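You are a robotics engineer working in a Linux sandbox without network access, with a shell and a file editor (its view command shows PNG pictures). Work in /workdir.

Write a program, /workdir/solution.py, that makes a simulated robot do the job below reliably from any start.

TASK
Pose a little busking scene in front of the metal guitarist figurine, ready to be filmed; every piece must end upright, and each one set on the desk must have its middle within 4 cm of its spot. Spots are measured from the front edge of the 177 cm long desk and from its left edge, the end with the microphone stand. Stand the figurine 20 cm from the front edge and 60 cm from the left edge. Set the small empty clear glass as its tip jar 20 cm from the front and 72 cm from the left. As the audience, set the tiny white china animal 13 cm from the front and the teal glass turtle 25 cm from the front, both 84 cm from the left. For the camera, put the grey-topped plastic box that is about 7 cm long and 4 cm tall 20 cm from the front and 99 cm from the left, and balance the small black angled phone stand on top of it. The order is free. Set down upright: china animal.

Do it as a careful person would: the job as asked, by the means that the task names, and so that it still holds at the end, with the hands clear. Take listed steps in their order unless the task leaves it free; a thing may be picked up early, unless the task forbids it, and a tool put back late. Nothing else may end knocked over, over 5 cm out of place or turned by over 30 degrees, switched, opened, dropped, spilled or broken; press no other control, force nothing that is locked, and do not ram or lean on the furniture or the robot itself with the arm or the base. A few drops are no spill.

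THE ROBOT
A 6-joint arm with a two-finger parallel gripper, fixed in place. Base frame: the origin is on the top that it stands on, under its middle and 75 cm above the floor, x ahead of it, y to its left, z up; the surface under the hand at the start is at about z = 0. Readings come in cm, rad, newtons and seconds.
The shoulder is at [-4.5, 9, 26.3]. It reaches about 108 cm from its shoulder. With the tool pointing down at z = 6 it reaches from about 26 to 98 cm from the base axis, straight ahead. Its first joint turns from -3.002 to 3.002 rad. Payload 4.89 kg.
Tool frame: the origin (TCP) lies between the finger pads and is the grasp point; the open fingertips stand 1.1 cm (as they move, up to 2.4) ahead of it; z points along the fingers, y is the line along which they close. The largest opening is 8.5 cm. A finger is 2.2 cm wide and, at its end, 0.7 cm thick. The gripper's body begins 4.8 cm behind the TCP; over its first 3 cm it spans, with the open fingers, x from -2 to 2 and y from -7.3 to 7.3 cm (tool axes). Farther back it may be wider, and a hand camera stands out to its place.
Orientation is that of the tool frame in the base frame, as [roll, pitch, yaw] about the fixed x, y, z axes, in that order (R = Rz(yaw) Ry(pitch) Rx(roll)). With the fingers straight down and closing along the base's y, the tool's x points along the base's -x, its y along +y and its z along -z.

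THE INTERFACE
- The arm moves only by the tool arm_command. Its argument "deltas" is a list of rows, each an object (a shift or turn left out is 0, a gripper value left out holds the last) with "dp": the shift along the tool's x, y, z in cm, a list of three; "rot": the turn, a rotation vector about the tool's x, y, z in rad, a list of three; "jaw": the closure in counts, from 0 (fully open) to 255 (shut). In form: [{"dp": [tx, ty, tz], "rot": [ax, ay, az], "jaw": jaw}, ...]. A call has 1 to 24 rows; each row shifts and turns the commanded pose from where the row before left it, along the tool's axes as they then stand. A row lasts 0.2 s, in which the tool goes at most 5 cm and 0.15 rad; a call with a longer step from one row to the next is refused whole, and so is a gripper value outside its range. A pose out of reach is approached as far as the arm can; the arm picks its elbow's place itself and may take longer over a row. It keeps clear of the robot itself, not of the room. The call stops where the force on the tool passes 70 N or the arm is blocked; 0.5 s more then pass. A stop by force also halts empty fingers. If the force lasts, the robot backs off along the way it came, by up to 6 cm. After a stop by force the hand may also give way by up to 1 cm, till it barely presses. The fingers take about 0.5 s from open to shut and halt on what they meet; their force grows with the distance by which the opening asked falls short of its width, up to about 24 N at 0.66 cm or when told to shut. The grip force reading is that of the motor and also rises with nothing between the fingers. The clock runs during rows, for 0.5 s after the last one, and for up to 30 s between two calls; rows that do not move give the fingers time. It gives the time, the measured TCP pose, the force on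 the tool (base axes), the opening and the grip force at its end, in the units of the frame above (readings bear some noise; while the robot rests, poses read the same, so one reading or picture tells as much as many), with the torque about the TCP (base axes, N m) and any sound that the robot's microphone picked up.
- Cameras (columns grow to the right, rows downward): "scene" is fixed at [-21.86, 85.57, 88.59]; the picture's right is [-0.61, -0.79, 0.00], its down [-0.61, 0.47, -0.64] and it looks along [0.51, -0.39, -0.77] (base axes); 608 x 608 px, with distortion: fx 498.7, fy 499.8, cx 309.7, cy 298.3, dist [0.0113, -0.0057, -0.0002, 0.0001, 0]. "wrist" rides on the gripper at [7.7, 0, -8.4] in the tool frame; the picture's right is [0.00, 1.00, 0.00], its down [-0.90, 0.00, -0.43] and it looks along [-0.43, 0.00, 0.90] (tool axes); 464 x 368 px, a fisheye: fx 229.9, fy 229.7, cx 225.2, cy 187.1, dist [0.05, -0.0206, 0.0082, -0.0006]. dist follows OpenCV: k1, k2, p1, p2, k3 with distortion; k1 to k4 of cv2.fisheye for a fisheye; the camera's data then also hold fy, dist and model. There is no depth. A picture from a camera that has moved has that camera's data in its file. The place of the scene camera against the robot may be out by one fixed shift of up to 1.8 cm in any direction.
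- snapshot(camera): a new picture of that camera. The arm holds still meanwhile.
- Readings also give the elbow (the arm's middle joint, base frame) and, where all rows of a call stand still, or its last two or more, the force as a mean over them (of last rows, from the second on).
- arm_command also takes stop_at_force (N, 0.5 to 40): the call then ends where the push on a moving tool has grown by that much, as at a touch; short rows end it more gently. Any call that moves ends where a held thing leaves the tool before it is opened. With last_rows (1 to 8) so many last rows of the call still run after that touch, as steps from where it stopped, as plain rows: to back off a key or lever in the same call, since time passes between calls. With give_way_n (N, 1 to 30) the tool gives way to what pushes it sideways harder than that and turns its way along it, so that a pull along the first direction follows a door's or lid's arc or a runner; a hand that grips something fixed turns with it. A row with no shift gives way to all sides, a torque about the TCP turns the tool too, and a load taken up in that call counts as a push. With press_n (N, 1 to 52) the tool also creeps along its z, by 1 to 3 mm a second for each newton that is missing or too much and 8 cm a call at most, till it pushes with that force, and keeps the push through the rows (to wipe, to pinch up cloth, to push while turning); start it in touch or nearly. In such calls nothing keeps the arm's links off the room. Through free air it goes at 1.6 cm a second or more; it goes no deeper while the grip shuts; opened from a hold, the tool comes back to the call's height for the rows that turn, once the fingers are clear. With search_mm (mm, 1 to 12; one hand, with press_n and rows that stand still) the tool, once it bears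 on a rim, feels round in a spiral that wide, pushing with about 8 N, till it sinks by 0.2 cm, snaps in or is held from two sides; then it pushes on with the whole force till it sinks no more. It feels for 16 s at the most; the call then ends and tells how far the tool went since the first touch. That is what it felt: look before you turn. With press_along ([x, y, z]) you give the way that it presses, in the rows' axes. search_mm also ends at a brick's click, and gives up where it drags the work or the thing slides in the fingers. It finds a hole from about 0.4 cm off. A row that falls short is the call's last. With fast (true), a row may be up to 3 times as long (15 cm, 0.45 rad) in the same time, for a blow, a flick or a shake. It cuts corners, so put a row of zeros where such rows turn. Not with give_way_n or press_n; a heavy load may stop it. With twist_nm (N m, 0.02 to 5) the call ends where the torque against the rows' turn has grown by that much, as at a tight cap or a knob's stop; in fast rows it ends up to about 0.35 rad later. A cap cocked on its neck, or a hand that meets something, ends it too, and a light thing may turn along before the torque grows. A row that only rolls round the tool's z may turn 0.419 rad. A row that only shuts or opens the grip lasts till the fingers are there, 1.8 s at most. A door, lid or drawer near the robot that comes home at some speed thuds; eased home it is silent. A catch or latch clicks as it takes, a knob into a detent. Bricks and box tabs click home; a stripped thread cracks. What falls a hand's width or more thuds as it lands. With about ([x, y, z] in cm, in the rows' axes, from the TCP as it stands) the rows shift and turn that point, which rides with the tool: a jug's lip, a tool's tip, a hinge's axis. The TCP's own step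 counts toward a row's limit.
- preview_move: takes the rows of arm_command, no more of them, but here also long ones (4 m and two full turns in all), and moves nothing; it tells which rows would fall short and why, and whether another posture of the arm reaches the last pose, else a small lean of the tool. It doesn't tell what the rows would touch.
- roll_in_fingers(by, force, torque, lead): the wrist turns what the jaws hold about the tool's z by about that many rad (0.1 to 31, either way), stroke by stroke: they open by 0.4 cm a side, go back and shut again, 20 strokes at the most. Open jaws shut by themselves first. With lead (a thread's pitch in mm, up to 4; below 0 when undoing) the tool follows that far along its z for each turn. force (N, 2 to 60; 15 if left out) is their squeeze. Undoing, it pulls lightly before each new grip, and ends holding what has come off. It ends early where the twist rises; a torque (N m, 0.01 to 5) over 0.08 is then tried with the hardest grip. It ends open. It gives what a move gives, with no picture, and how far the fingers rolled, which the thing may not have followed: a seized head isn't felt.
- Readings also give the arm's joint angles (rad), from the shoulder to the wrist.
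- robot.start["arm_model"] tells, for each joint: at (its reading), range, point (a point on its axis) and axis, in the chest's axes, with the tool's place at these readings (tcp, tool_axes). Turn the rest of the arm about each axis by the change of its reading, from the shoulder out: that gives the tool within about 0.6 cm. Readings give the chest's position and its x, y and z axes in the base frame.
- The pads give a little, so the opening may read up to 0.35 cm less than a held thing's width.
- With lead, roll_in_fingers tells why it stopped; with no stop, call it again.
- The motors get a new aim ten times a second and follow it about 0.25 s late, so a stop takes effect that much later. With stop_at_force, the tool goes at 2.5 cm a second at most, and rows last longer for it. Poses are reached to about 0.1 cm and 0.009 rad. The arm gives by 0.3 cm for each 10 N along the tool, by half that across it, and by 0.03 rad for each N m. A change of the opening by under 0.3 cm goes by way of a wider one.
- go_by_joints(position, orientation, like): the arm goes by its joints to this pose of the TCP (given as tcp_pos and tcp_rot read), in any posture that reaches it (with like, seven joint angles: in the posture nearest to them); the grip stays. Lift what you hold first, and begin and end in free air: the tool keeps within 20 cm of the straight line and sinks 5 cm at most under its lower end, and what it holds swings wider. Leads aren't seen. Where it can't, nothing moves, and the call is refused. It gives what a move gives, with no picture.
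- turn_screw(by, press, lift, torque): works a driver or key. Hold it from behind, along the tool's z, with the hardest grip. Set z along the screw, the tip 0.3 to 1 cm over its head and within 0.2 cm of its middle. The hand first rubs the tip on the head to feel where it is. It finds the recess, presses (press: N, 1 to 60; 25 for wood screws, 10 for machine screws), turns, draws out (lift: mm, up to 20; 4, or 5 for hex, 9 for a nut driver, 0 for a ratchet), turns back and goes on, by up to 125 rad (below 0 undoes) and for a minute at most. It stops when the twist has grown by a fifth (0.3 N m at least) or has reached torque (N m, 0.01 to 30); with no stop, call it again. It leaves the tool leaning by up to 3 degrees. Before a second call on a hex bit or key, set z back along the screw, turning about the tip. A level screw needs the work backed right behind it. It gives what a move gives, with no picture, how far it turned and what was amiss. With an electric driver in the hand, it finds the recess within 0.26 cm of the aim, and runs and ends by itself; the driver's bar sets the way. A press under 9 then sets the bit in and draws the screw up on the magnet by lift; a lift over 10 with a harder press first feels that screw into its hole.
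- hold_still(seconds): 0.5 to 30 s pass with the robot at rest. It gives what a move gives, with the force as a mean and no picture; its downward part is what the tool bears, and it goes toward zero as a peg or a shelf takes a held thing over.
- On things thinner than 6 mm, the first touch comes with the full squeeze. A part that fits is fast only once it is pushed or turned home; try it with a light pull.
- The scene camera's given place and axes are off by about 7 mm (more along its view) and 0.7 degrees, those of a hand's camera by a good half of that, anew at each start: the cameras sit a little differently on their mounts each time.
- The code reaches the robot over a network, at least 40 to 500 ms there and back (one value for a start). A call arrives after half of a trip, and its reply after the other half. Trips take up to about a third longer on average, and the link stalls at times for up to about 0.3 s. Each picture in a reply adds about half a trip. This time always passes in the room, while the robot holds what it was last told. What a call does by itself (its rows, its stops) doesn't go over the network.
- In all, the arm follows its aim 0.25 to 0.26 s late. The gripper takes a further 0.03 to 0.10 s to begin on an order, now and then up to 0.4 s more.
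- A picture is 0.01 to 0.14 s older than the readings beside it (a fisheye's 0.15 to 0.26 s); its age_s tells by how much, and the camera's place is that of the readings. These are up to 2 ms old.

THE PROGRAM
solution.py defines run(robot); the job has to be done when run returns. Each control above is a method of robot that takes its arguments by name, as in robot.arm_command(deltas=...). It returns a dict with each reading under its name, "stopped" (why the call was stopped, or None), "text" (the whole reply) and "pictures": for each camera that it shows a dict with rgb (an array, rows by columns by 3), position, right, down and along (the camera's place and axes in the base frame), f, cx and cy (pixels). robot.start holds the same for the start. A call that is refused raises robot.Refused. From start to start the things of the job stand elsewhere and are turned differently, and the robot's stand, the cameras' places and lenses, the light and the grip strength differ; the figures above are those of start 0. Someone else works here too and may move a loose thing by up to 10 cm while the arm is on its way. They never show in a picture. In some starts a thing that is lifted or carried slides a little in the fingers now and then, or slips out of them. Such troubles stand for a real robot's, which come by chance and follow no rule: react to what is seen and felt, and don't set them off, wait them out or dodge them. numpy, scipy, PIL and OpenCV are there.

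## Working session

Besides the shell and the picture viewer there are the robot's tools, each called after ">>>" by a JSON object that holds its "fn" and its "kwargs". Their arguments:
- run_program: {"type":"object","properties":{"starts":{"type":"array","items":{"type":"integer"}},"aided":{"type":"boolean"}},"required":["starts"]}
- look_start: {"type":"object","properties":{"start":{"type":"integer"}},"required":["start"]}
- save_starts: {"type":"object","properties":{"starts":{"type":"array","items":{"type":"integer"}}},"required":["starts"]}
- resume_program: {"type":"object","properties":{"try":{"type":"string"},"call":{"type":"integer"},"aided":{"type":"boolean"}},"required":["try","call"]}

Start 0 reads:
time: 0.0
tcp_pos: [23.56, 41.17, 53.59]
tcp_rot: [3.142, 0.0, -3.142]
wrist_force: [-0.6, 0.6, -0.1]
moment: [-0.01, 0.0, 0.01]
opening: 8.53
gripper_force: 0.1
joint angles: [0.864, -0.127, 0.0, 1.457, 1.332, 1.571, 0.864]
elbow: [1.91, -3.45, 68.69]
chest position: [-0.02, 0.0, 26.29]
chest axes: [[1.0, 0.0, 0.0], [0.0, 1.0, 0.0], [0.0, 0.0, 1.0]]
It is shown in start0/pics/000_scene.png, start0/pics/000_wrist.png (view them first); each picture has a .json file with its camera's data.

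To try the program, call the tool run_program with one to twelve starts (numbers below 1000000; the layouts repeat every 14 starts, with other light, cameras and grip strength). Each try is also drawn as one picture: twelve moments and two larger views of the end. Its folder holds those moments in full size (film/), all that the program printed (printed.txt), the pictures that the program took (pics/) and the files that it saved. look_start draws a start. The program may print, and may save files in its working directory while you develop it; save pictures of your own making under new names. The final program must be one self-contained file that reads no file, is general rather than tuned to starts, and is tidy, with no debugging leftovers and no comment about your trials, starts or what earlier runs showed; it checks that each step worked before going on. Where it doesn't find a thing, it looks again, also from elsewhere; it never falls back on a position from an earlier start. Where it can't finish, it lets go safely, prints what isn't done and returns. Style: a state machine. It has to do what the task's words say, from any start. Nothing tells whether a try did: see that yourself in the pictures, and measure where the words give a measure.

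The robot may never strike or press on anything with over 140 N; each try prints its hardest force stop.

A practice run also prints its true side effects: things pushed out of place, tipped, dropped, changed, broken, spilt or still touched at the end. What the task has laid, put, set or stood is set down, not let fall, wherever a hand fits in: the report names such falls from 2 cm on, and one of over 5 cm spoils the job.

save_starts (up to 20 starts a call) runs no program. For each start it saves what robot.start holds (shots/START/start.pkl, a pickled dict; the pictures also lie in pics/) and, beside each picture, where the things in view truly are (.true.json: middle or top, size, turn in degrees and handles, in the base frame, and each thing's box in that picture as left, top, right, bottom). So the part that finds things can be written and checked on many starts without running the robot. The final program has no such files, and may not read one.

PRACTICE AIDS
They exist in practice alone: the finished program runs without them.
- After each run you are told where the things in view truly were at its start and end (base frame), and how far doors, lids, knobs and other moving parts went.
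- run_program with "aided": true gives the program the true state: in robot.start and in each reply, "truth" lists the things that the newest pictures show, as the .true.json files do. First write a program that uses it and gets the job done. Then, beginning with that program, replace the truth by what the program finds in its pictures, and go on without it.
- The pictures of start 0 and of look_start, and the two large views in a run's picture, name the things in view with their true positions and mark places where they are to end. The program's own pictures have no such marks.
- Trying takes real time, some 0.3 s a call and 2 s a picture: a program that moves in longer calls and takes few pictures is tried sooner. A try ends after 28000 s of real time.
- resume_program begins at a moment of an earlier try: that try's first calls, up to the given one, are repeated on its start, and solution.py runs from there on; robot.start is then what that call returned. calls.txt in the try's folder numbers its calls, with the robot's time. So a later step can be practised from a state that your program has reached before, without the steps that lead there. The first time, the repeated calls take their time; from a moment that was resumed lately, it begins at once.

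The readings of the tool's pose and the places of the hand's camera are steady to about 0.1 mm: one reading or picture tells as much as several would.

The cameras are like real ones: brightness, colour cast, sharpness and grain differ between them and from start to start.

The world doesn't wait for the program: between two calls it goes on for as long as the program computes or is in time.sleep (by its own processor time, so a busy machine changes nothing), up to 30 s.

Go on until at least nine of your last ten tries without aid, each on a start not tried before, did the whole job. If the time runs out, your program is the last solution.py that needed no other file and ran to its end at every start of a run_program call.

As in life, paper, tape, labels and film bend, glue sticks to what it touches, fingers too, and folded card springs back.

```bash
cd /workdir; ls -laR . | head -50; cat start0/pics/*.json; nproc; free -g; python3 -V; pip list 2>/dev/null
```

```text
.:
total 16
drwxr-xr-x  4 agent agent 4096 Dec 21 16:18 .
drwxr-xr-x 22 root  root  4096 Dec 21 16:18 ..
drwxr-xr-x  2 agent agent 4096 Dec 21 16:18 pics
drwxr-xr-x  3 agent agent 4096 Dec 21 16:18 start0

./pics:
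total 8
drwxr-xr-x 2 agent agent 4096 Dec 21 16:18 .
drwxr-xr-x 4 agent agent 4096 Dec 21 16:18 ..

./start0:
total 12
drwxr-xr-x 3 agent agent 4096 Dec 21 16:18 .
drwxr-xr-x 4 agent agent 4096 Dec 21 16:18 ..
drwxr-xr-x 2 agent agent 4096 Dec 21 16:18 pics

./start0/pics:
total 788
drwxr-xr-x 2 agent agent   4096 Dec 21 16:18 .
drwxr-xr-x 3 agent agent   4096 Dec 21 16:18 ..
-rw-r--r-- 1 agent agent    276 Jan  1  1970 000_scene.json
-rw-r--r-- 1 agent agent 527237 Jan  1  1970 000_scene.png
-rw-r--r-- 1 agent agent    265 Jan  1  1970 000_wrist.json
-rw-r--r-- 1 agent agent 259855 Jan  1  1970 000_wrist.png
{"position": [-21.86, 85.57, 88.59], "right": [-0.6107, -0.7918, 0.0], "down": [-0.6064, 0.4677, -0.6431], "along": [0.5092, -0.3928, -0.7658], "f": 498.7, "cx": 309.7, "cy": 298.3, "fy": 499.8, "dist": [0.0113, -0.0057, -0.0002, 0.0001, 0], "model": "radial", "age_s": 0.046}{"position": [15.89, 41.18, 62.08], "right": [-0.0001, 1.0, 0.0002], "down": [0.9025, -0.0, 0.4307], "along": [0.4307, 0.0003, -0.9025], "f": 229.9, "cx": 225.2, "cy": 187.1, "fy": 229.7, "dist": [0.05, -0.0206, 0.0082, -0.0006], "model": "fisheye", "age_s": 0.228}2
               total        used        free      shared  buff/cache   available
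Mem:               3           0           3           0           0           3
Swap:              0           0           0
Python 3.13.15
```

View /workdir/start0/pics/000_scene.png

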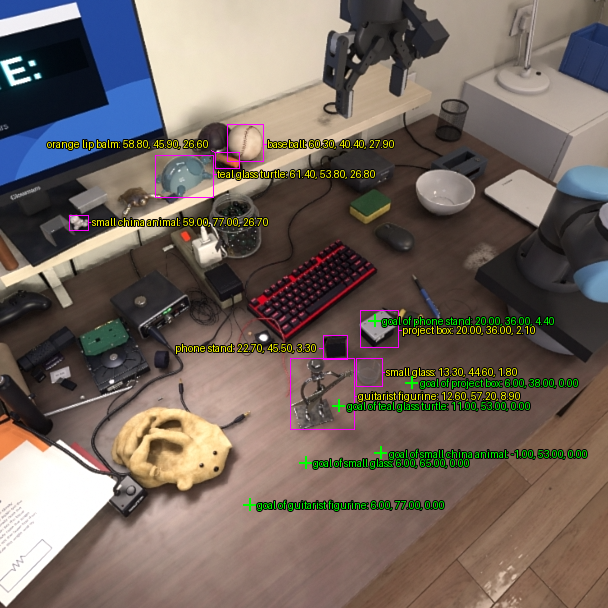

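View /workdir/start0/pics/000_wrist.png

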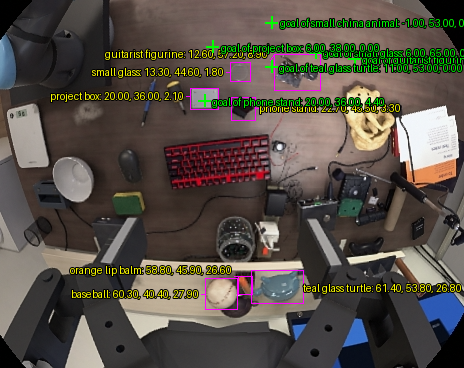

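>>> {"fn": "save_starts", "kwargs": {"starts": [0,1,2,3,4,5,6,7,8,9,10,11,12,13]}}

```text
shots/0: start.pkl, pics/000_scene.true.json, pics/000_wrist.true.json
shots/1: start.pkl, pics/000_scene.true.json, pics/000_wrist.true.json
shots/2: start.pkl, pics/000_scene.true.json, pics/000_wrist.true.json
shots/3: start.pkl, pics/000_scene.true.json, pics/000_wrist.true.json
shots/4: start.pkl, pics/000_scene.true.json, pics/000_wrist.true.json
shots/5: start.pkl, pics/000_scene.true.json, pics/000_wrist.true.json
shots/6: start.pkl, pics/000_scene.true.json, pics/000_wrist.true.json
shots/7: start.pkl, pics/000_scene.true.json, pics/000_wrist.true.json
shots/8: start.pkl, pics/000_scene.true.json, pics/000_wrist.true.json
shots/9: start.pkl, pics/000_scene.true.json, pics/000_wrist.true.json
shots/10: start.pkl, pics/000_scene.true.json, pics/000_wrist.true.json
shots/11: start.pkl, pics/000_scene.true.json, pics/000_wrist.true.json
shots/12: start.pkl, pics/000_scene.true.json, pics/000_wrist.true.json
shots/13: start.pkl, pics/000_scene.true.json, pics/000_wrist.true.json
```

```bash
cd /workdir; python3 -c "
import numpy, scipy, cv2, PIL
print(numpy.__version__, scipy.__version__, cv2.__version__, PIL.__version__)
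import pkgutil; print([m.name for m in pkgutil.iter_modules() if not m.name.startswith('_')][:400])"; which gcc g++ cc clang; lscpu | head -30
```

```text
2.3.5 1.16.1 4.12.0 12.3.0
['cv2', 'robot_link', 'abc', 'antigravity', 'argparse', 'ast', 'asyncio', 'base64', 'bdb', 'bisect', 'bz2', 'cProfile', 'calendar', 'cmd', 'code', 'codecs', 'codeop', 'collections', 'colorsys', 'compileall', 'concurrent', 'configparser', 'contextlib', 'contextvars', 'copy', 'copyreg', 'csv', 'ctypes', 'curses', 'dataclasses', 'datetime', 'dbm', 'decimal', 'difflib', 'dis', 'doctest', 'email', 'encodings', 'ensurepip', 'enum', 'filecmp', 'fileinput', 'fnmatch', 'fractions', 'ftplib', 'functools', 'genericpath', 'getopt', 'getpass', 'gettext', 'glob', 'graphlib', 'gzip', 'hashlib', 'heapq', 'hmac', 'html', 'http', 'idlelib', 'imaplib', 'importlib', 'inspect', 'io', 'ipaddress', 'json', 'keyword', 'linecache', 'locale', 'logging', 'lzma', 'mailbox', 'mimetypes', 'modulefinder', 'multiprocessing', 'netrc', 'ntpath', 'nturl2path', 'numbers', 'opcode', 'operator', 'optparse', 'os', 'pathlib', 'pdb', 'pickle', 'pickletools', 'pkgutil', 'platform', 'plistlib', 'poplib', 'posixpath', 'pprint', 'profile', 'pstats', 'pty', 'py_compile', 'pyclbr', 'pydoc', 'pydoc_data', 'queue', 'quopri', 'random', 're', 'reprlib', 'rlcompleter', 'runpy', 'sched', 'secrets', 'selectors', 'shelve', 'shlex', 'shutil', 'signal', 'site', 'smtplib', 'socket', 'socketserver', 'sqlite3', 'sre_compile', 'sre_constants', 'sre_parse', 'ssl', 'stat', 'statistics', 'string', 'stringprep', 'struct', 'subprocess', 'symtable', 'sysconfig', 'tabnanny', 'tarfile', 'tempfile', 'test', 'textwrap', 'this', 'threading', 'timeit', 'tkinter', 'token', 'tokenize', 'tomllib', 'trace', 'traceback', 'tracemalloc', 'tty', 'turtle', 'turtledemo', 'types',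 'typing', 'unittest', 'urllib', 'uuid', 'venv', 'warnings', 'wave', 'weakref', 'webbrowser', 'wsgiref', 'xml', 'xmlrpc', 'zipapp', 'zipfile', 'zipimport', 'zoneinfo', 'array', 'binascii', 'cmath', 'fcntl', 'grp', 'math', 'mmap', 'pyexpat', 'readline', 'resource', 'select', 'syslog', 'termios', 'unicodedata', 'xxlimited', 'xxlimited_35', 'xxsubtype', 'zlib', 'OpenGL', 'PIL', 'absl', 'etils', 'fsspec', 'glfw', 'importlib_resources', 'mujoco', 'numpy', 'scipy', 'typing_extensions', 'zipp']which: no gcc in (/usr/local/sbin:/usr/local/bin:/usr/sbin:/usr/bin:/sbin:/bin)
which: no g++ in (/usr/local/sbin:/usr/local/bin:/usr/sbin:/usr/bin:/sbin:/bin)
which: no cc in (/usr/local/sbin:/usr/local/bin:/usr/sbin:/usr/bin:/sbin:/bin)
which: no clang in (/usr/local/sbin:/usr/local/bin:/usr/sbin:/usr/bin:/sbin:/bin)
bash: lscpu: command not found
```

```bash
cd /workdir; ls shots/0 shots/0/pics; cat shots/0/pics/000_scene.true.json; echo; cat shots/0/pics/000_wrist.true.json; python3 -c "
import pickle
d=pickle.load(open('shots/0/start.pkl','rb'))
for k,v in d.items():
    if k=='pictures':
        for c,p in v.items(): print(c,{a:(b if a!='rgb' else b.shape) for a,b in p.items()})
    else: print(k,':',v)
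"
```

```text
shots/0:
pics
start.pkl

shots/0/pics:
000_scene.json
000_scene.png
000_scene.true.json
000_wrist.json
000_wrist.png
000_wrist.true.json
{"time_s": 0.0, "things": [{"name": "guitarist figurine", "centre": [12.6, 57.2, 8.9], "size": [10.4, 6.9, 17.7], "yaw": -134.0, "tilt": 0, "foot_top_z": [0.0, 17.7], "box": [290, 358, 354, 429]}, {"name": "desk front strip", "top": [0.5, 50.0, 0.0], "size": [120.0, 25.0], "yaw": -90.0}, {"name": "small glass", "centre": [13.3, 44.6, 1.8], "size": [4.8, 4.7, 3.6], "yaw": -70.0, "tilt": 0, "foot_top_z": [0.0, 3.6], "box": [356, 358, 382, 386]}, {"name": "small china animal", "centre": [59.0, 77.0, 26.7], "size": [2.8, 1.7, 2.7], "yaw": -90.0, "tilt": 3, "foot_top_z": [25.3, 28.1], "box": [69, 215, 88, 230]}, {"name": "project box", "centre": [20.0, 36.0, 2.1], "size": [6.6, 4.8, 4.1], "yaw": -90.0, "tilt": 0, "foot_top_z": [0.0, 4.1], "box": [360, 310, 398, 347]}, {"name": "phone stand", "centre": [22.7, 45.5, 3.3], "size": [4.6, 4.0, 6.6], "yaw": -28.0, "tilt": 0, "foot_top_z": [0.0, 6.6], "box": [323, 335, 347, 359]}, {"name": "teal glass turtle", "centre": [61.4, 53.8, 26.8], "size": [12.3, 7.7, 5.2], "yaw": -78.0, "tilt": 0, "foot_top_z": [24.2, 29.4], "box": [155, 155, 213, 197]}, {"name": "orange lip balm", "centre": [58.8, 45.9, 26.6], "size": [5.1, 1.6, 1.6], "yaw": 22.0, "tilt": 0, "foot_top_z": [25.9, 27.4], "box": [215, 152, 239, 168]}, {"name": "baseball", "centre": [60.3, 40.4, 27.9], "size": [7.3, 7.3, 7.3], "yaw": -30.0, "tilt": 40, "foot_top_z": [22.0, 33.8], "box": [227, 124, 263, 161]}]}
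{"time_s": 0.0, "things": [{"name": "guitarist figurine", "centre": [12.6, 57.2, 8.9], "size": [10.4, 6.9, 17.7], "yaw": -134.0, "tilt": 0, "foot_top_z": [0.0, 17.7], "box": [274, 54, 320, 90]}, {"name": "desk front strip", "top": [0.5, 50.0, 0.0], "size": [120.0, 25.0], "yaw": -90.0}, {"name": "small glass", "centre": [13.3, 44.6, 1.8], "size": [4.8, 4.7, 3.6], "yaw": -70.0, "tilt": 0, "foot_top_z": [0.0, 3.6], "box": [230, 62, 250, 81]}, {"name": "small china animal", "centre": [59.0, 77.0, 26.7], "size": [2.8, 1.7, 2.7], "yaw": -90.0, "tilt": 3, "foot_top_z": [25.3, 28.1]}, {"name": "project box", "centre": [20.0, 36.0, 2.1], "size": [6.6, 4.8, 4.1], "yaw": -90.0, "tilt": 0, "foot_top_z": [0.0, 4.1], "box": [190, 88, 218, 109]}, {"name": "phone stand", "centre": [22.7, 45.5, 3.3], "size": [4.6, 4.0, 6.6], "yaw": -28.0, "tilt": 0, "foot_top_z": [0.0, 6.6], "box": [231, 97, 255, 120]}, {"name": "teal glass turtle", "centre": [61.4, 53.8, 26.8], "size": [12.3, 7.7, 5.2], "yaw": -78.0, "tilt": 0, "foot_top_z": [24.2, 29.4], "box": [251, 270, 303, 303]}, {"name": "orange lip balm", "centre": [58.8, 45.9, 26.6], "size": [5.1, 1.6, 1.6], "yaw": 22.0, "tilt": 0, "foot_top_z": [25.9, 27.4], "box": [238, 276, 252, 294]}, {"name": "baseball", "centre": [60.3, 40.4, 27.9], "size": [7.3, 7.3, 7.3], "yaw": -30.0, "tilt": 40, "foot_top_z": [22.0, 33.8], "box": [205, 278, 237, 309]}]}stopped : None
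text : time: 0.0
tcp_pos: [23.56, 41.17, 53.59]
tcp_rot: [3.142, 0.0, -3.142]
wrist_force: [-0.6, 0.6, -0.1]
moment: [-0.01, 0.0, 0.01]
opening: 8.53
gripper_force: 0.1
joint angles: [0.864, -0.127, 0.0, 1.457, 1.332, 1.571, 0.864]
elbow: [1.91, -3.45, 68.69]
chest position: [-0.02, 0.0, 26.29]
chest axes: [[1.0, 0.0, 0.0], [0.0, 1.0, 0.0], [0.0, 0.0, 1.0]]
time : 0.0
tcp_pos : [23.56, 41.17, 53.59]
tcp_rot : [3.142, 0.0, -3.142]
wrist_force : [-0.6, 0.6, -0.1]
moment : [-0.01, 0.0, 0.01]
opening : 8.53
gripper_force : 0.1
joint angles : [0.864, -0.127, 0.0, 1.457, 1.332, 1.571, 0.864]
elbow : [1.91, -3.45, 68.69]
chest position : [-0.02, 0.0, 26.29]
chest axes : [[1.0, 0.0, 0.0], [0.0, 1.0, 0.0], [0.0, 0.0, 1.0]]
scene {'position': array([-21.86,  85.57,  88.59]), 'right': array([-0.6107, -0.7918,  0.    ]), 'down': array([-0.6064,  0.4677, -0.6431]), 'along': array([ 0.5092, -0.3928, -0.7658]), 'f': 498.7, 'cx': 309.7, 'cy': 298.3, 'fy': 499.8, 'dist': array([ 0.0113, -0.0057, -0.0002,  0.0001,  0.    ]), 'model': 'radial', 'age_s': 0.046, 'rgb': (608, 608, 3)}
wrist {'position': array([15.89, 41.18, 62.08]), 'right': array([-1.e-04,  1.e+00,  2.e-04]), 'down': array([ 0.9025, -0.    ,  0.4307]), 'along': array([ 4.307e-01,  3.000e-04, -9.025e-01]), 'f': 229.9, 'cx': 225.2, 'cy': 187.1, 'fy': 229.7, 'dist': array([ 0.05  , -0.0206,  0.0082, -0.0006]), 'model': 'fisheye', 'age_s': 0.228, 'rgb': (368, 464, 3)}
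arm_model : {'at': [0.86341, -0.12689, 0.0, 1.45787, 1.33099, 1.5708, 0.86341], 'range': [[-2.96706, 2.96706], [-1.65806, 1.95477], [0.0, 0.0], [0.03491, 2.86234], [-1.15192, 4.76475], [-2.96706, 2.96706], [-3.05433, 3.05433]], 'point': [[6.0, 0.0, 0.0], [-4.49, 8.97, 0.0], [-4.49, 8.97, 0.0], [1.97, -3.63, 42.16], [26.72, 25.31, 51.47], [17.07, 33.56, 51.47], [23.56, 41.16, 41.47]], 'axis': [[0.0, 0.0, 1.0], [-0.7601, 0.6498, 0.0], [0.0, 0.0, 0.0], [-0.7601, 0.6498, 0.0], [0.7601, -0.6498, 0.0], [-0.6498, -0.7601, 0.0], [0.0, 0.0, -1.0]], 'slides': [False, False, False, False, False, False, False], 'tcp': [23.56, 41.17, 27.27], 'tool_axes': [[-1.0, 0.0, 0.0], [0.0, 1.0, 0.0], [0.0, 0.0, -1.0]]}
```

```bash
cd /workdir; python3 -c "
import json,pickle
for s in range(14):
    t=json.load(open(f'shots/{s}/pics/000_scene.true.json'))
    d=pickle.load(open(f'shots/{s}/start.pkl','rb'))
    print('==',s,d['tcp_pos'],d['tcp_rot'],d['pictures']['scene']['position'],d['pictures']['scene']['along'],d['pictures']['scene']['f'],d['pictures']['wrist']['f'])
    for x in t['things']:
        print('   ',x['name'].ljust(22),x.get('centre',x.get('top')),x['size'],x['yaw'],x.get('tilt'),x.get('foot_top_z'),x.get('box'))
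"
python3 -c "
from PIL import Image
for k,(a,b) in enumerate([(0,6),(6,12),(12,14)]):
    im=Image.new('RGB',(608*3,608*2))
    for i,s in enumerate(range(a,b)):
        im.paste(Image.open(f'shots/{s}/pics/000_scene.png'),(608*(i%3),608*(i//3)))
    im.save(f'pics/m{k}.png')
"
```

```text
== 0 [23.56, 41.17, 53.59] [3.142, 0.0, -3.142] [-21.86  85.57  88.59] [ 0.5092 -0.3928 -0.7658] 498.7 229.9
    guitarist figurine     [12.6, 57.2, 8.9] [10.4, 6.9, 17.7] -134.0 0 [0.0, 17.7] [290, 358, 354, 429]
    desk front strip       [0.5, 50.0, 0.0] [120.0, 25.0] -90.0 None None None
    small glass            [13.3, 44.6, 1.8] [4.8, 4.7, 3.6] -70.0 0 [0.0, 3.6] [356, 358, 382, 386]
    small china animal     [59.0, 77.0, 26.7] [2.8, 1.7, 2.7] -90.0 3 [25.3, 28.1] [69, 215, 88, 230]
    project box            [20.0, 36.0, 2.1] [6.6, 4.8, 4.1] -90.0 0 [0.0, 4.1] [360, 310, 398, 347]
    phone stand            [22.7, 45.5, 3.3] [4.6, 4.0, 6.6] -28.0 0 [0.0, 6.6] [323, 335, 347, 359]
    teal glass turtle      [61.4, 53.8, 26.8] [12.3, 7.7, 5.2] -78.0 0 [24.2, 29.4] [155, 155, 213, 197]
    orange lip balm        [58.8, 45.9, 26.6] [5.1, 1.6, 1.6] 22.0 0 [25.9, 27.4] [215, 152, 239, 168]
    baseball               [60.3, 40.4, 27.9] [7.3, 7.3, 7.3] -30.0 40 [22.0, 33.8] [227, 124, 263, 161]
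== 1 [21.17, 42.02, 47.37] [3.141, 0.0, 3.141] [-39.22  79.85  68.9 ] [ 0.7171 -0.3782 -0.5854] 520.4 229.9
    guitarist figurine     [12.7, 66.7, 8.9] [10.4, 6.9, 17.7] 131.0 0 [0.0, 17.7] [215, 369, 252, 471]
    desk front strip       [0.5, 50.0, 0.0] [120.0, 25.0] -90.0 None None None
    small glass            [7.6, 47.2, 1.8] [4.8, 4.7, 3.6] 15.0 0 [0.0, 3.6] [343, 409, 374, 444]
    small china animal     [59.0, 77.0, 26.7] [2.8, 1.7, 2.7] -90.0 3 [25.3, 28.1] [66, 193, 85, 209]
    project box            [20.0, 36.0, 2.1] [6.6, 4.8, 4.1] -90.0 0 [0.0, 4.1] [353, 338, 396, 377]
    phone stand            [21.6, 43.8, 3.3] [4.6, 4.0, 6.6] -79.0 0 [0.0, 6.6] [317, 346, 350, 385]
    teal glass turtle      [61.4, 53.8, 26.8] [12.3, 7.7, 5.2] -78.0 0 [24.2, 29.4] [162, 158, 222, 196]
    orange lip balm        [58.8, 45.9, 26.6] [5.1, 1.6, 1.6] 22.0 0 [25.9, 27.4] [225, 162, 248, 176]
    baseball               [60.3, 40.4, 27.9] [7.3, 7.3, 7.3] -30.0 40 [22.0, 33.8] [240, 138, 276, 175]
    finned heat sink       [58.6, 46.0, 25.0] [4.6, 4.0, 1.6] -90.0 0 [24.2, 25.9] [223, 170, 252, 186]
== 2 [50.02, 17.44, 52.36] [-3.142, 0.0, -3.141] [ 18.67 109.92  99.94] [ 0.2606 -0.7357 -0.6252] 716.6 229.9
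    guitarist figurine     [52.4, 35.3, 8.9] [10.4, 6.9, 17.7] 72.0 0 [0.0, 17.7] [245, 365, 284, 454]
    desk front strip       [32.2, 31.5, 0.0] [120.0, 25.0] -135.0 None None None
    small glass            [36.9, 27.2, 1.8] [4.8, 4.7, 3.6] -119.0 0 [0.0, 3.6] [346, 408, 373, 439]
    small china animal     [99.1, 16.9, 26.7] [2.8, 1.7, 2.7] -42.0 3 [25.3, 28.1] [61, 208, 72, 223]
    project box            [37.2, 9.8, 2.1] [6.6, 4.8, 4.1] -143.0 0 [0.0, 4.1] [363, 341, 403, 377]
    phone stand            [44.0, 15.0, 3.3] [4.6, 4.0, 6.6] -105.0 0 [0.0, 6.6] [326, 353, 355, 387]
    teal glass turtle      [77.9, -8.9, 26.8] [12.3, 7.7, 5.2] -123.0 0 [24.2, 29.4] [192, 157, 248, 195]
    grey eraser            [79.1, -1.5, 24.7] [2.2, 1.4, 0.9] -129.0 0 [24.2, 25.1] [198, 190, 210, 199]Traceback (most recent call last):
  File "<string>", line 8, in <module>
    print('   ',x['name'].ljust(22),x.get('centre',x.get('top')),x['size'],x['yaw'],x.get('tilt'),x.get('foot_top_z'),x.get('box'))
                                                                 ~^^^^^^^^
KeyError: 'size'
```

View /workdir/pics/m0.png

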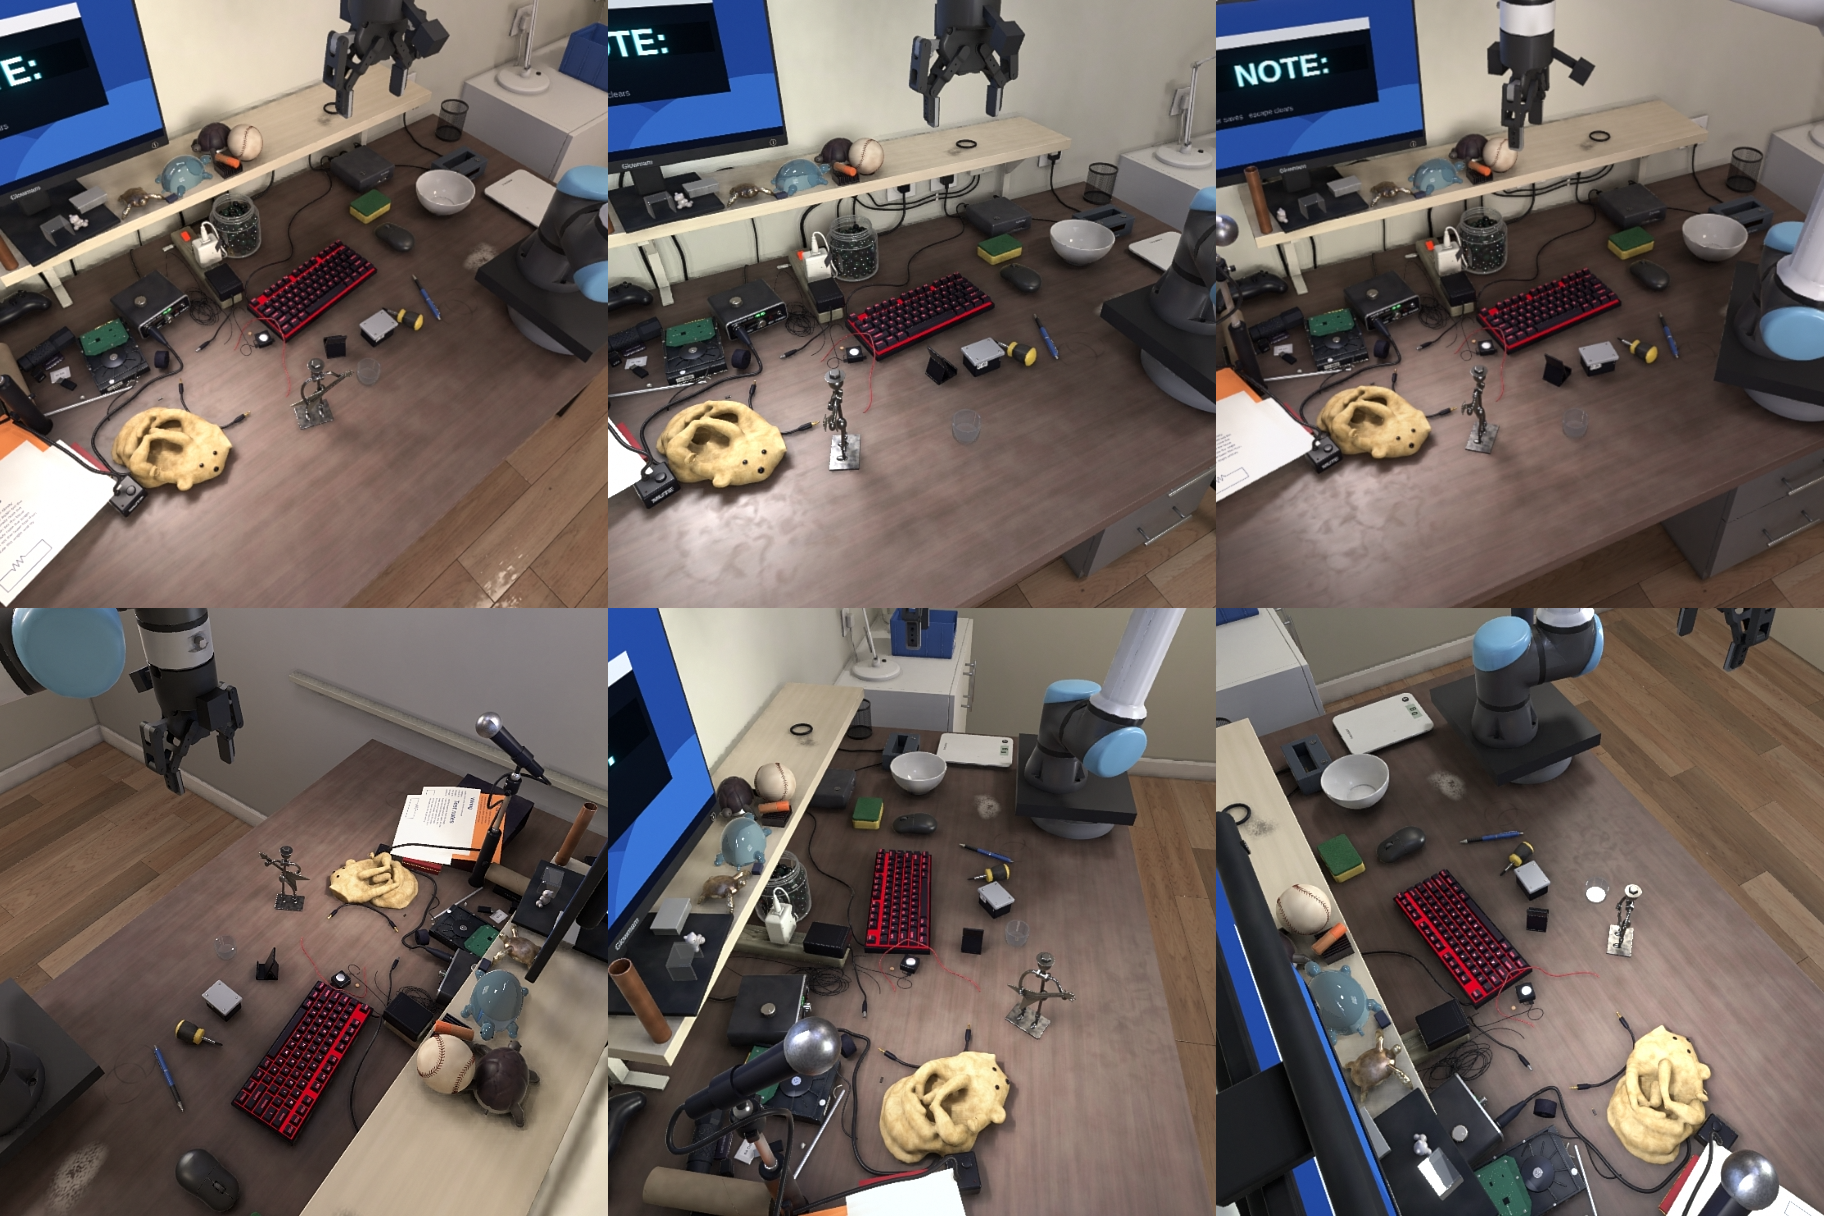

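View /workdir/pics/m1.png

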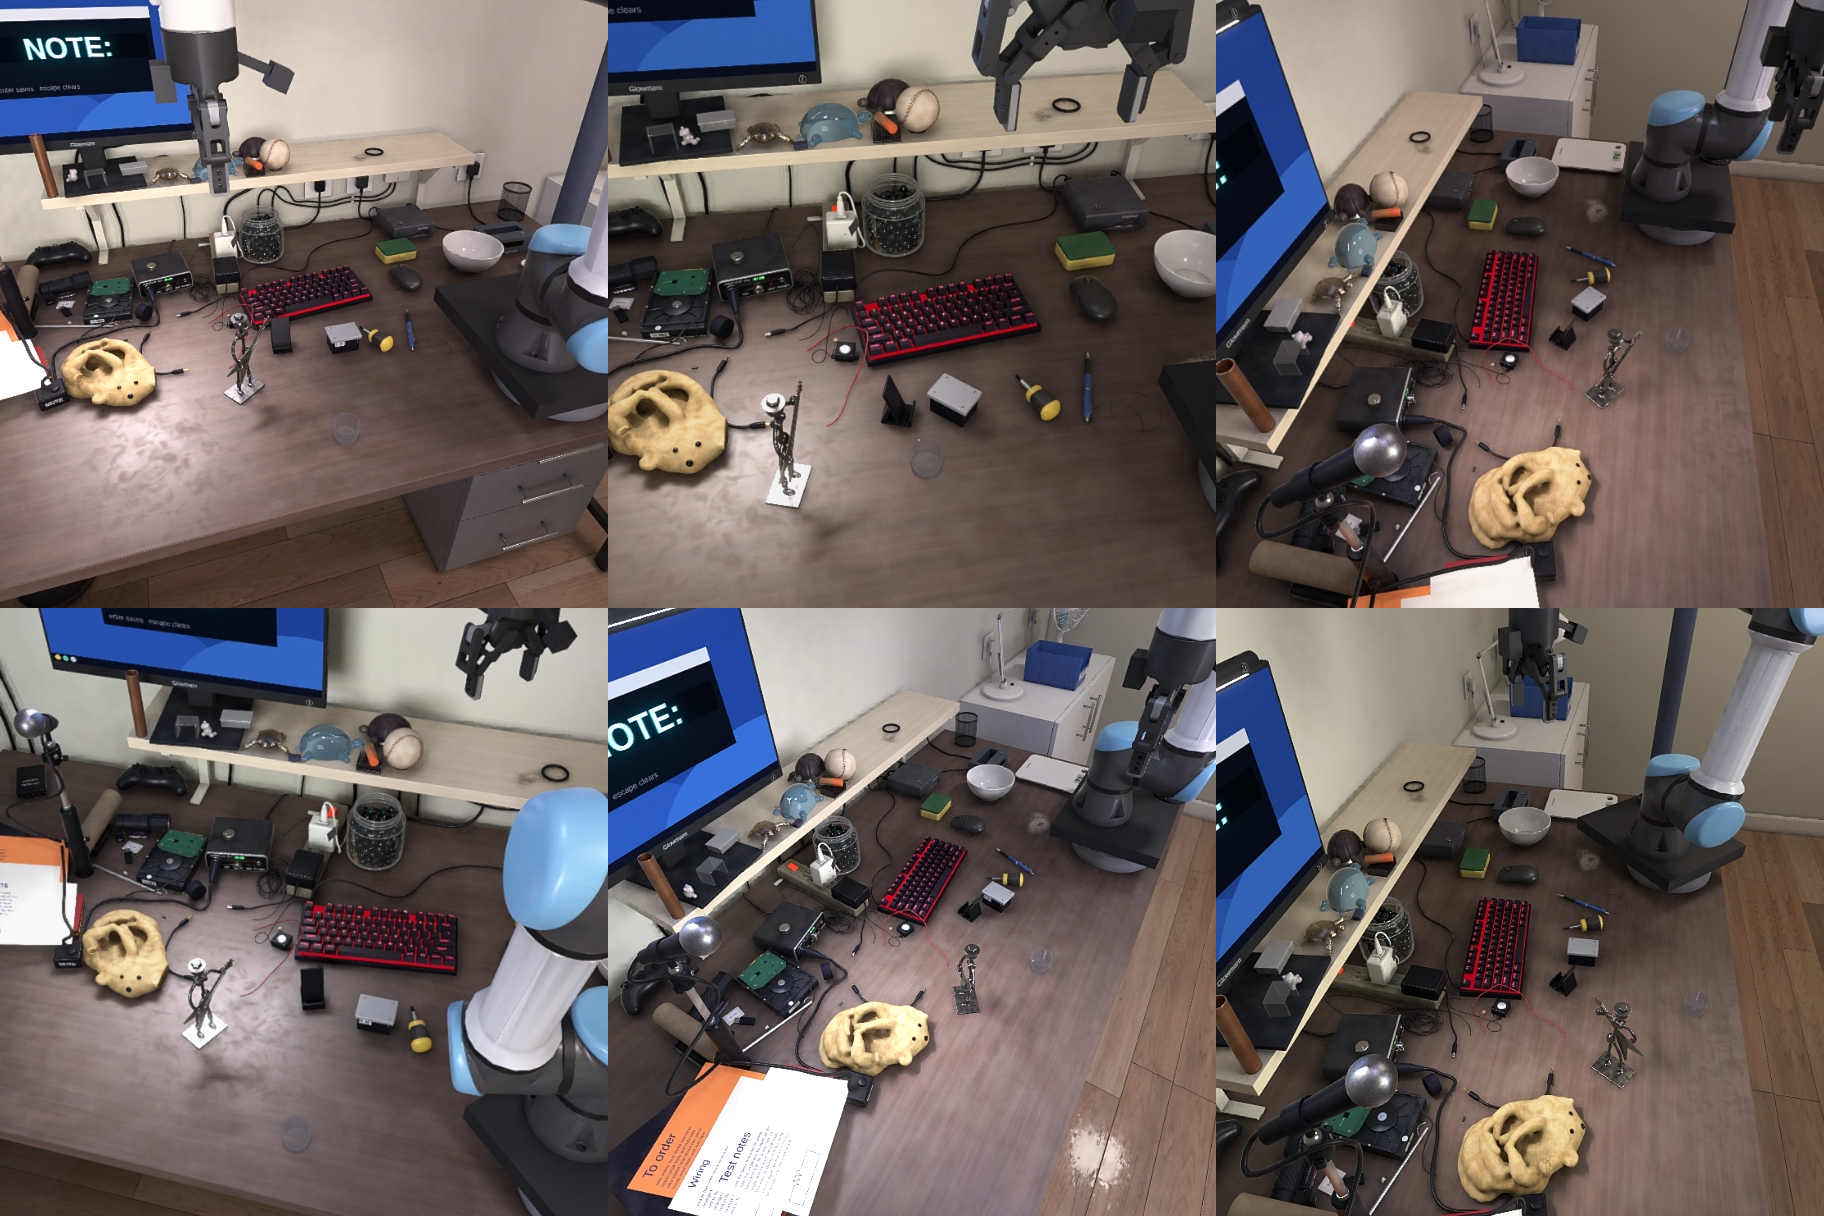

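```bash
cd /workdir; cat > tr.py <<'E'
import json,pickle,numpy as np,sys
def desk(t):
    x=[x for x in t if x['name']=='desk front strip'][0]
    a=np.radians(x['yaw']); u=np.array([np.cos(a),np.sin(a)]); v=np.array([-u[1],u[0]])  # u: left->right, v: front->back
    c=np.array(x['top'][:2])
    o=c-v*14.5-u*87
    return o,u,v,x['yaw']
if __name__=='__main__':
  for s in map(int,sys.argv[1:]):
    t=json.load(open(f'shots/{s}/pics/000_scene.true.json'))['things']
    t2=json.load(open(f'shots/{s}/pics/000_wrist.true.json'))['things']
    names={x['name'] for x in t}
    t+= [x for x in t2 if x['name'] not in names]
    d=pickle.load(open(f'shots/{s}/start.pkl','rb'))
    o,u,v,yaw=desk(t)
    D=lambda p:np.round([(np.array(p[:2])-o)@u,(np.array(p[:2])-o)@v,p[2]],1)
    print('==',s,'yaw',yaw,'base',D([0,0,0]),'tcp',d['tcp_pos'],D(d['tcp_pos']),d['tcp_rot'],'cam',D(d['pictures']['scene']['position']),d['pictures']['scene']['f'],d['pictures']['wrist']['f'],d['joint angles'])
    for x in t:
        if 'centre' in x: print('   ',x['name'].ljust(22),D(x['centre']),x.get('size'),(x.get('yaw',0)-yaw+180)%360-180,x.get('tilt'),x.get('foot_top_z'))
        elif x['name']!='desk front strip': print('   ',x)
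E
python3 tr.py 0 1 2 3 4 5 6 7 8 9 10 11 12 13
```

```text
== 0 yaw -90.0 base [137.  14.   0.] tcp [23.56, 41.17, 53.59] [95.8 37.6 53.6] [3.142, 0.0, -3.142] cam [51.4 -7.9 88.6] 498.7 229.9 [0.864, -0.127, 0.0, 1.457, 1.332, 1.571, 0.864]
    guitarist figurine     [79.8 26.6  8.9] [10.4, 6.9, 17.7] -44.0 0 [0.0, 17.7]
    small glass            [92.4 27.3  1.8] [4.8, 4.7, 3.6] 20.0 0 [0.0, 3.6]
    small china animal     [60.  73.  26.7] [2.8, 1.7, 2.7] 0.0 3 [25.3, 28.1]
    project box            [101.   34.    2.1] [6.6, 4.8, 4.1] 0.0 0 [0.0, 4.1]
    phone stand            [91.5 36.7  3.3] [4.6, 4.0, 6.6] 62.0 0 [0.0, 6.6]
    teal glass turtle      [83.2 75.4 26.8] [12.3, 7.7, 5.2] 12.0 0 [24.2, 29.4]
    orange lip balm        [91.1 72.8 26.6] [5.1, 1.6, 1.6] 112.0 0 [25.9, 27.4]
    baseball               [96.6 74.3 27.9] [7.3, 7.3, 7.3] 60.0 40 [22.0, 33.8]
== 1 yaw -90.0 base [137.  14.   0.] tcp [21.17, 42.02, 47.37] [95.  35.2 47.4] [3.141, 0.0, 3.141] cam [ 57.2 -25.2  68.9] 520.4 229.9 [0.92, -0.152, 0.0, 1.641, 1.487, 1.571, 0.92]
    guitarist figurine     [70.3 26.7  8.9] [10.4, 6.9, 17.7] -139.0 0 [0.0, 17.7]
    small glass            [89.8 21.6  1.8] [4.8, 4.7, 3.6] 105.0 0 [0.0, 3.6]
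    small china animal     [60.  73.  26.7] [2.8, 1.7, 2.7] 0.0 3 [25.3, 28.1]
    project box            [101.   34.    2.1] [6.6, 4.8, 4.1] 0.0 0 [0.0, 4.1]
    phone stand            [93.2 35.6  3.3] [4.6, 4.0, 6.6] 11.0 0 [0.0, 6.6]
    teal glass turtle      [83.2 75.4 26.8] [12.3, 7.7, 5.2] 12.0 0 [24.2, 29.4]
    orange lip balm        [91.1 72.8 26.6] [5.1, 1.6, 1.6] 112.0 0 [25.9, 27.4]
    baseball               [96.6 74.3 27.9] [7.3, 7.3, 7.3] 60.0 40 [22.0, 33.8]
    finned heat sink       [91.  72.6 25. ] [4.6, 4.0, 1.6] 0.0 0 [24.2, 25.9]
== 2 yaw -135.0 base [132.  14.   0.] tcp [50.02, 17.44, 52.36] [84.3 37.  52.4] [-3.142, 0.0, -3.141] cam [ 41.1 -50.5  99.9] 716.6 229.9 [0.091, -0.07, 0.0, 1.44, 1.368, 1.571, 0.089]
    guitarist figurine     [70.  26.1  8.9] [10.4, 6.9, 17.7] -153.0 0 [0.0, 17.7]
    small glass            [86.7 20.9  1.8] [4.8, 4.7, 3.6] 16.0 0 [0.0, 3.6]
    small china animal     [50.  72.1 26.7] [2.8, 1.7, 2.7] 93.0 3 [25.3, 28.1]
    project box            [98.8 33.4  2.1] [6.6, 4.8, 4.1] -8.0 0 [0.0, 4.1]
    phone stand            [90.3 34.5  3.3] [4.6, 4.0, 6.6] 30.0 0 [0.0, 6.6]
    teal glass turtle      [83.3 75.4 26.8] [12.3, 7.7, 5.2] 12.0 0 [24.2, 29.4]
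    grey eraser            [77.2 71.  24.7] [2.2, 1.4, 0.9] 6.0 0 [24.2, 25.1]
    monitor power button   [78.5 76.7 33.1] None 135.0 None None
    orange lip balm        [91.2 72.8 26.6] [5.1, 1.6, 1.6] 112.0 0 [25.9, 27.4]
== 3 yaw -90.0 base [137.  14.   0.] tcp [15.33, 44.75, 50.48] [92.2 29.3 50.5] [3.142, 0.0, -3.141] cam [128.8  77.8  92. ] 505.6 229.9 [1.068, -0.119, 0.0, 1.531, 1.412, 1.571, 1.068]
    guitarist figurine     [71.2 23.7  8.9] [10.4, 6.9, 17.7] -82.0 0 [0.0, 17.7]
    small glass            [90.6 23.6  1.8] [4.8, 4.7, 3.6] 12.0 0 [0.0, 3.6]
    small china animal     [60.  73.  26.7] [2.8, 1.7, 2.7] 0.0 3 [25.3, 28.1]
    project box            [100.2  32.5   2.1] [6.6, 4.8, 4.1] 89.0 0 [0.0, 4.1]
    phone stand            [88.7 33.8  3.3] [4.6, 4.0, 6.6] -51.0 0 [0.0, 6.6]
    teal glass turtle      [83.2 75.5 26.8] [12.3, 7.7, 5.2] 12.0 0 [24.2, 29.4]
== 4 yaw -90.0 base [137.  14.   0.] tcp [35.64, 31.29, 51.89] [105.7  49.6  51.9] [-3.142, 0.0, 3.141] cam [18.5 36.2 80.3] 531.8 229.9 [0.496, -0.176, 0.0, 1.543, 1.367, 1.571, 0.497]
    guitarist figurine     [71.  24.2  8.9] [10.4, 6.9, 17.7] -145.0 0 [0.0, 17.7]
    small glass            [90.5 27.4  1.8] [4.8, 4.7, 3.6] 19.0 0 [0.0, 3.6]
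    small china animal     [60.  73.  26.7] [2.8, 1.7, 2.7] 0.0 3 [25.3, 28.1]
    project box            [99.3 32.1  2.1] [6.6, 4.8, 4.1] -142.0 0 [0.0, 4.1]
    phone stand            [88.  36.   3.3] [4.6, 4.0, 6.6] 0.0 0 [0.0, 6.6]
    teal glass turtle      [83.2 75.5 26.8] [12.3, 7.7, 5.2] 12.0 0 [24.2, 29.4]
    baseball               [96.6 74.3 27.9] [7.3, 7.3, 7.3] 60.0 40 [22.0, 33.8]
    orange lip balm        [91.1 72.9 26.6] [5.1, 1.6, 1.6] 112.0 0 [25.9, 27.4]
    finned heat sink       [91.  72.6 25. ] [4.6, 4.0, 1.6] 0.0 0 [24.2, 25.9]
    dark wooden turtle     [92.2 80.7 27.2] [10.2, 8.8, 6.0] -174.0 0 [24.2, 30.2]
    monitor power button   [78.5 76.8 33.1] None 90.0 None None
    rubber ring            [124.   78.5  24.5] [5.2, 5.2, 0.6] 0.0 0 [24.2, 24.8]
    grey eraser            [77.1 71.  24.7] [2.2, 1.4, 0.9] 6.0 0 [24.2, 25.1]
== 5 yaw -90.0 base [137.  14.   0.] tcp [0.63, 47.4, 53.18] [89.6 14.6 53.2] [-3.141, 0.0, 3.141] cam [42.6 68.7 95.9] 561.8 229.9 [1.398, -0.058, 0.0, 1.407, 1.347, 1.571, 1.398]
    guitarist figurine     [80.8 26.9  8.9] [10.4, 6.9, 17.7] 115.0 0 [0.0, 17.7]
    small glass            [92.5 23.9  1.8] [4.8, 4.7, 3.6] 164.0 0 [0.0, 3.6]
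    small china animal     [60.  73.  26.7] [2.8, 1.7, 2.7] 0.0 3 [25.3, 28.1]
    project box            [101.   34.    2.1] [6.6, 4.8, 4.1] 0.0 0 [0.0, 4.1]
    phone stand            [93.2 37.3  3.3] [4.6, 4.0, 6.6] -38.0 0 [0.0, 6.6]
    teal glass turtle      [83.2 75.5 26.8] [12.3, 7.7, 5.2] 12.0 0 [24.2, 29.4]
== 6 yaw 180.0 base [137.  14.   0.] tcp [60.47, -1.79, 47.76] [76.5 15.8 47.8] [3.141, 0.0, 3.141] cam [ 70.6 -41.   70.2] 509.9 229.9 [-0.281, 0.089, 0.0, 1.396, 1.485, 1.571, -0.281]
    guitarist figurine     [80.1 27.2  8.9] [10.4, 6.9, 17.7] 11.0 0 [0.0, 17.7]
    small glass            [93.7 11.1  1.8] [4.8, 4.7, 3.6] -45.0 0 [0.0, 3.6]
    small china animal     [50.7 75.8 26.7] [2.8, 1.7, 2.7] -151.0 3 [25.3, 28.1]
    project box            [101.   34.    2.1] [6.6, 4.8, 4.1] 0.0 0 [0.0, 4.1]
    phone stand            [88.6 37.3  3.3] [4.6, 4.0, 6.6] -96.0 0 [0.0, 6.6]
    teal glass turtle      [83.3 75.5 26.8] [12.3, 7.7, 5.2] 12.0 0 [24.2, 29.4]
== 7 yaw -90.0 base [137.  14.   0.] tcp [1.88, 38.74, 57.14] [98.3 15.9 57.1] [3.142, 0.0, -3.141] cam [ 80.4 -27.   81.6] 684.8 229.9 [1.326, -0.241, 0.0, 1.452, 1.211, 1.571, 1.326]
    guitarist figurine     [72.2 25.6  8.9] [10.4, 6.9, 17.7] 48.0 0 [0.0, 17.7]
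    small glass            [90.1 24.6  1.8] [4.8, 4.7, 3.6] -8.0 0 [0.0, 3.6]
    small china animal     [60.  73.  26.7] [2.8, 1.7, 2.7] 0.0 3 [25.3, 28.1]
    project box            [95.7 33.8  2.1] [6.6, 4.8, 4.1] 137.0 0 [0.0, 4.1]
    phone stand            [87.5 34.1  3.3] [4.6, 4.0, 6.6] -19.0 0 [0.0, 6.6]
    teal glass turtle      [83.2 75.4 26.8] [12.3, 7.7, 5.2] 12.0 0 [24.2, 29.4]
== 8 yaw -90.0 base [137.  14.   0.] tcp [-4.14, 47.24, 50.36] [89.8  9.9 50.4] [-3.141, 0.0, 3.141] cam [20.7 29.9 84.9] 503.6 229.9 [1.501, -0.056, 0.0, 1.477, 1.422, 1.571, 1.501]
    guitarist figurine     [78.2 26.4  8.9] [10.4, 6.9, 17.7] -60.0 0 [0.0, 17.7]
    small glass            [91.7 14.1  1.8] [4.8, 4.7, 3.6] 149.0 0 [0.0, 3.6]
    small china animal     [60.  73.  26.7] [2.8, 1.7, 2.7] 0.0 3 [25.3, 28.1]
    project box            [98.5 33.4  2.1] [6.6, 4.8, 4.1] 147.0 0 [0.0, 4.1]
    phone stand            [88.9 37.5  3.3] [4.6, 4.0, 6.6] 67.0 0 [0.0, 6.6]
    teal glass turtle      [83.2 75.5 26.8] [12.3, 7.7, 5.2] 12.0 0 [24.2, 29.4]
== 9 yaw -135.0 base [137.  14.   0.] tcp [45.23, -8.41, 56.7] [111.   51.9  56.7] [3.142, 0.0, 3.141] cam [108.7 -50.3 115.8] 820.5 229.9 [-0.552, -0.216, 0.0, 1.447, 1.23, 1.571, -0.552]
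    guitarist figurine     [74.3 25.9  8.9] [10.4, 6.9, 17.7] 37.0 0 [0.0, 17.7]
    small glass            [93.5  9.3  1.8] [4.8, 4.7, 3.6] -166.0 0 [0.0, 3.6]
    small china animal     [60.1 73.  26.7] [2.8, 1.7, 2.7] 0.0 3 [25.3, 28.1]
    project box            [101.   34.    2.1] [6.6, 4.8, 4.1] 0.0 0 [0.0, 4.1]
    phone stand            [89.4 36.1  3.3] [4.6, 4.0, 6.6] -70.0 0 [0.0, 6.6]
    teal glass turtle      [83.2 75.5 26.8] [12.3, 7.7, 5.2] 12.0 0 [24.2, 29.4]
    baseball               [96.5 74.3 27.9] [7.3, 7.3, 7.3] 60.0 40 [22.0, 33.8]
    orange lip balm        [91.  72.8 26.6] [5.1, 1.6, 1.6] 112.0 0 [25.9, 27.4]
    finned heat sink       [91.  72.6 25. ] [4.6, 4.0, 1.6] 0.0 0 [24.2, 25.9]
    rubber ring            [124.   78.5  24.5] [5.2, 5.2, 0.6] 0.0 0 [24.2, 24.8]
== 10 yaw -90.0 base [137.  14.   0.] tcp [-2.4, 47.38, 50.57] [89.6 11.6 50.6] [-3.142, 0.0, -3.141] cam [24.1  9.1 82.5] 454.0 229.9 [1.464, -0.059, 0.0, 1.475, 1.415, 1.571, 1.464]
    guitarist figurine     [70.3 26.1  8.9] [10.4, 6.9, 17.7] -166.0 0 [0.0, 17.7]
    small glass            [87.2 16.4  1.8] [4.8, 4.7, 3.6] 131.0 0 [0.0, 3.6]
    small china animal     [50.5 72.3 26.7] [2.8, 1.7, 2.7] 71.0 3 [25.3, 28.1]
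    project box            [100.1  32.6   2.1] [6.6, 4.8, 4.1] -100.0 0 [0.0, 4.1]
    phone stand            [93.5 36.7  3.3] [4.6, 4.0, 6.6] 78.0 0 [0.0, 6.6]
    teal glass turtle      [83.2 75.5 26.8] [12.3, 7.7, 5.2] 12.0 0 [24.2, 29.4]
== 11 yaw -135.0 base [137.  14.   0.] tcp [47.32, 3.47, 53.75] [101.1  45.   53.8] [3.141, 0.0, -3.142] cam [16.6 28.9 84.7] 526.0 229.9 [-0.246, -0.206, 0.0, 1.517, 1.312, 1.571, -0.246]
    guitarist figurine     [72.6 24.9  8.9] [10.4, 6.9, 17.7] 36.0 0 [0.0, 17.7]
    small glass            [88.4  9.3  1.8] [4.8, 4.7, 3.6] -116.0 0 [0.0, 3.6]
    small china animal     [60.1 73.  26.7] [2.8, 1.7, 2.7] 0.0 3 [25.3, 28.1]
    project box            [98.3 33.   2.1] [6.6, 4.8, 4.1] 93.0 0 [0.0, 4.1]
    phone stand            [89.6 35.9  3.3] [4.6, 4.0, 6.6] 63.0 0 [0.0, 6.6]
    teal glass turtle      [83.2 75.5 26.8] [12.3, 7.7, 5.2] 12.0 0 [24.2, 29.4]
    baseball               [96.5 74.3 27.9] [7.3, 7.3, 7.3] 60.0 40 [22.0, 33.8]
    orange lip balm        [91.  72.8 26.6] [5.1, 1.6, 1.6] 112.0 0 [25.9, 27.4]
    finned heat sink       [91.  72.6 25. ] [4.6, 4.0, 1.6] 0.0 0 [24.2, 25.9]
    light bar button       [71.4 73.  66.5] None 135.0 None None
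    monitor power button   [78.4 76.8 33.1] None 135.0 None None
== 12 yaw -135.0 base [132.  14.   0.] tcp [31.4, 35.51, 54.78] [84.7 11.1 54.8] [3.142, 0.0, 3.141] cam [26.2 14.7 83.3] 476.0 229.9 [0.637, -0.145, 0.0, 1.442, 1.297, 1.571, 0.639]
    guitarist figurine     [70.5 24.3  8.9] [10.4, 6.9, 17.7] -69.0 0 [0.0, 17.7]
    small glass            [91.1 27.8  1.8] [4.8, 4.7, 3.6] 119.0 0 [0.0, 3.6]
    small china animal     [60.1 73.  26.7] [2.8, 1.7, 2.7] 0.0 3 [25.3, 28.1]
    project box            [101.   34.    2.1] [6.6, 4.8, 4.1] 0.0 0 [0.0, 4.1]
    phone stand            [92.9 36.4  3.3] [4.6, 4.0, 6.6] 106.0 0 [0.0, 6.6]
    teal glass turtle      [83.3 75.5 26.8] [12.3, 7.7, 5.2] 12.0 0 [24.2, 29.4]
== 13 yaw -90.0 base [137.  14.   0.] tcp [-9.62, 46.44, 50.02] [90.6  4.4 50. ] [-3.141, 0.0, -3.141] cam [22.4  0.3 66.6] 467.7 229.9 [1.618, -0.04, 0.0, 1.471, 1.431, 1.571, 1.618]
    guitarist figurine     [71.7 27.3  8.9] [10.4, 6.9, 17.7] 19.0 0 [0.0, 17.7]
    small glass            [92.8 26.6  1.8] [4.8, 4.7, 3.6] 85.0 0 [0.0, 3.6]
    small china animal     [60.  73.  26.7] [2.8, 1.7, 2.7] 0.0 3 [25.3, 28.1]
    project box            [96.  34.4  2.1] [6.6, 4.8, 4.1] 35.0 0 [0.0, 4.1]
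    phone stand            [87.2 34.2  3.3] [4.6, 4.0, 6.6] 0.0 0 [0.0, 6.6]
    teal glass turtle      [83.2 75.4 26.8] [12.3, 7.7, 5.2] 12.0 0 [24.2, 29.4]
```

```bash
cd /workdir; python3 -c "
from PIL import Image
im=Image.new('RGB',(464*4,368*4))
for s in range(14):
    im.paste(Image.open(f'shots/{s}/pics/000_wrist.png'),(464*(s%4),368*(s//4)))
im.save('pics/mw.png')
"
```

```text
(no output)
```

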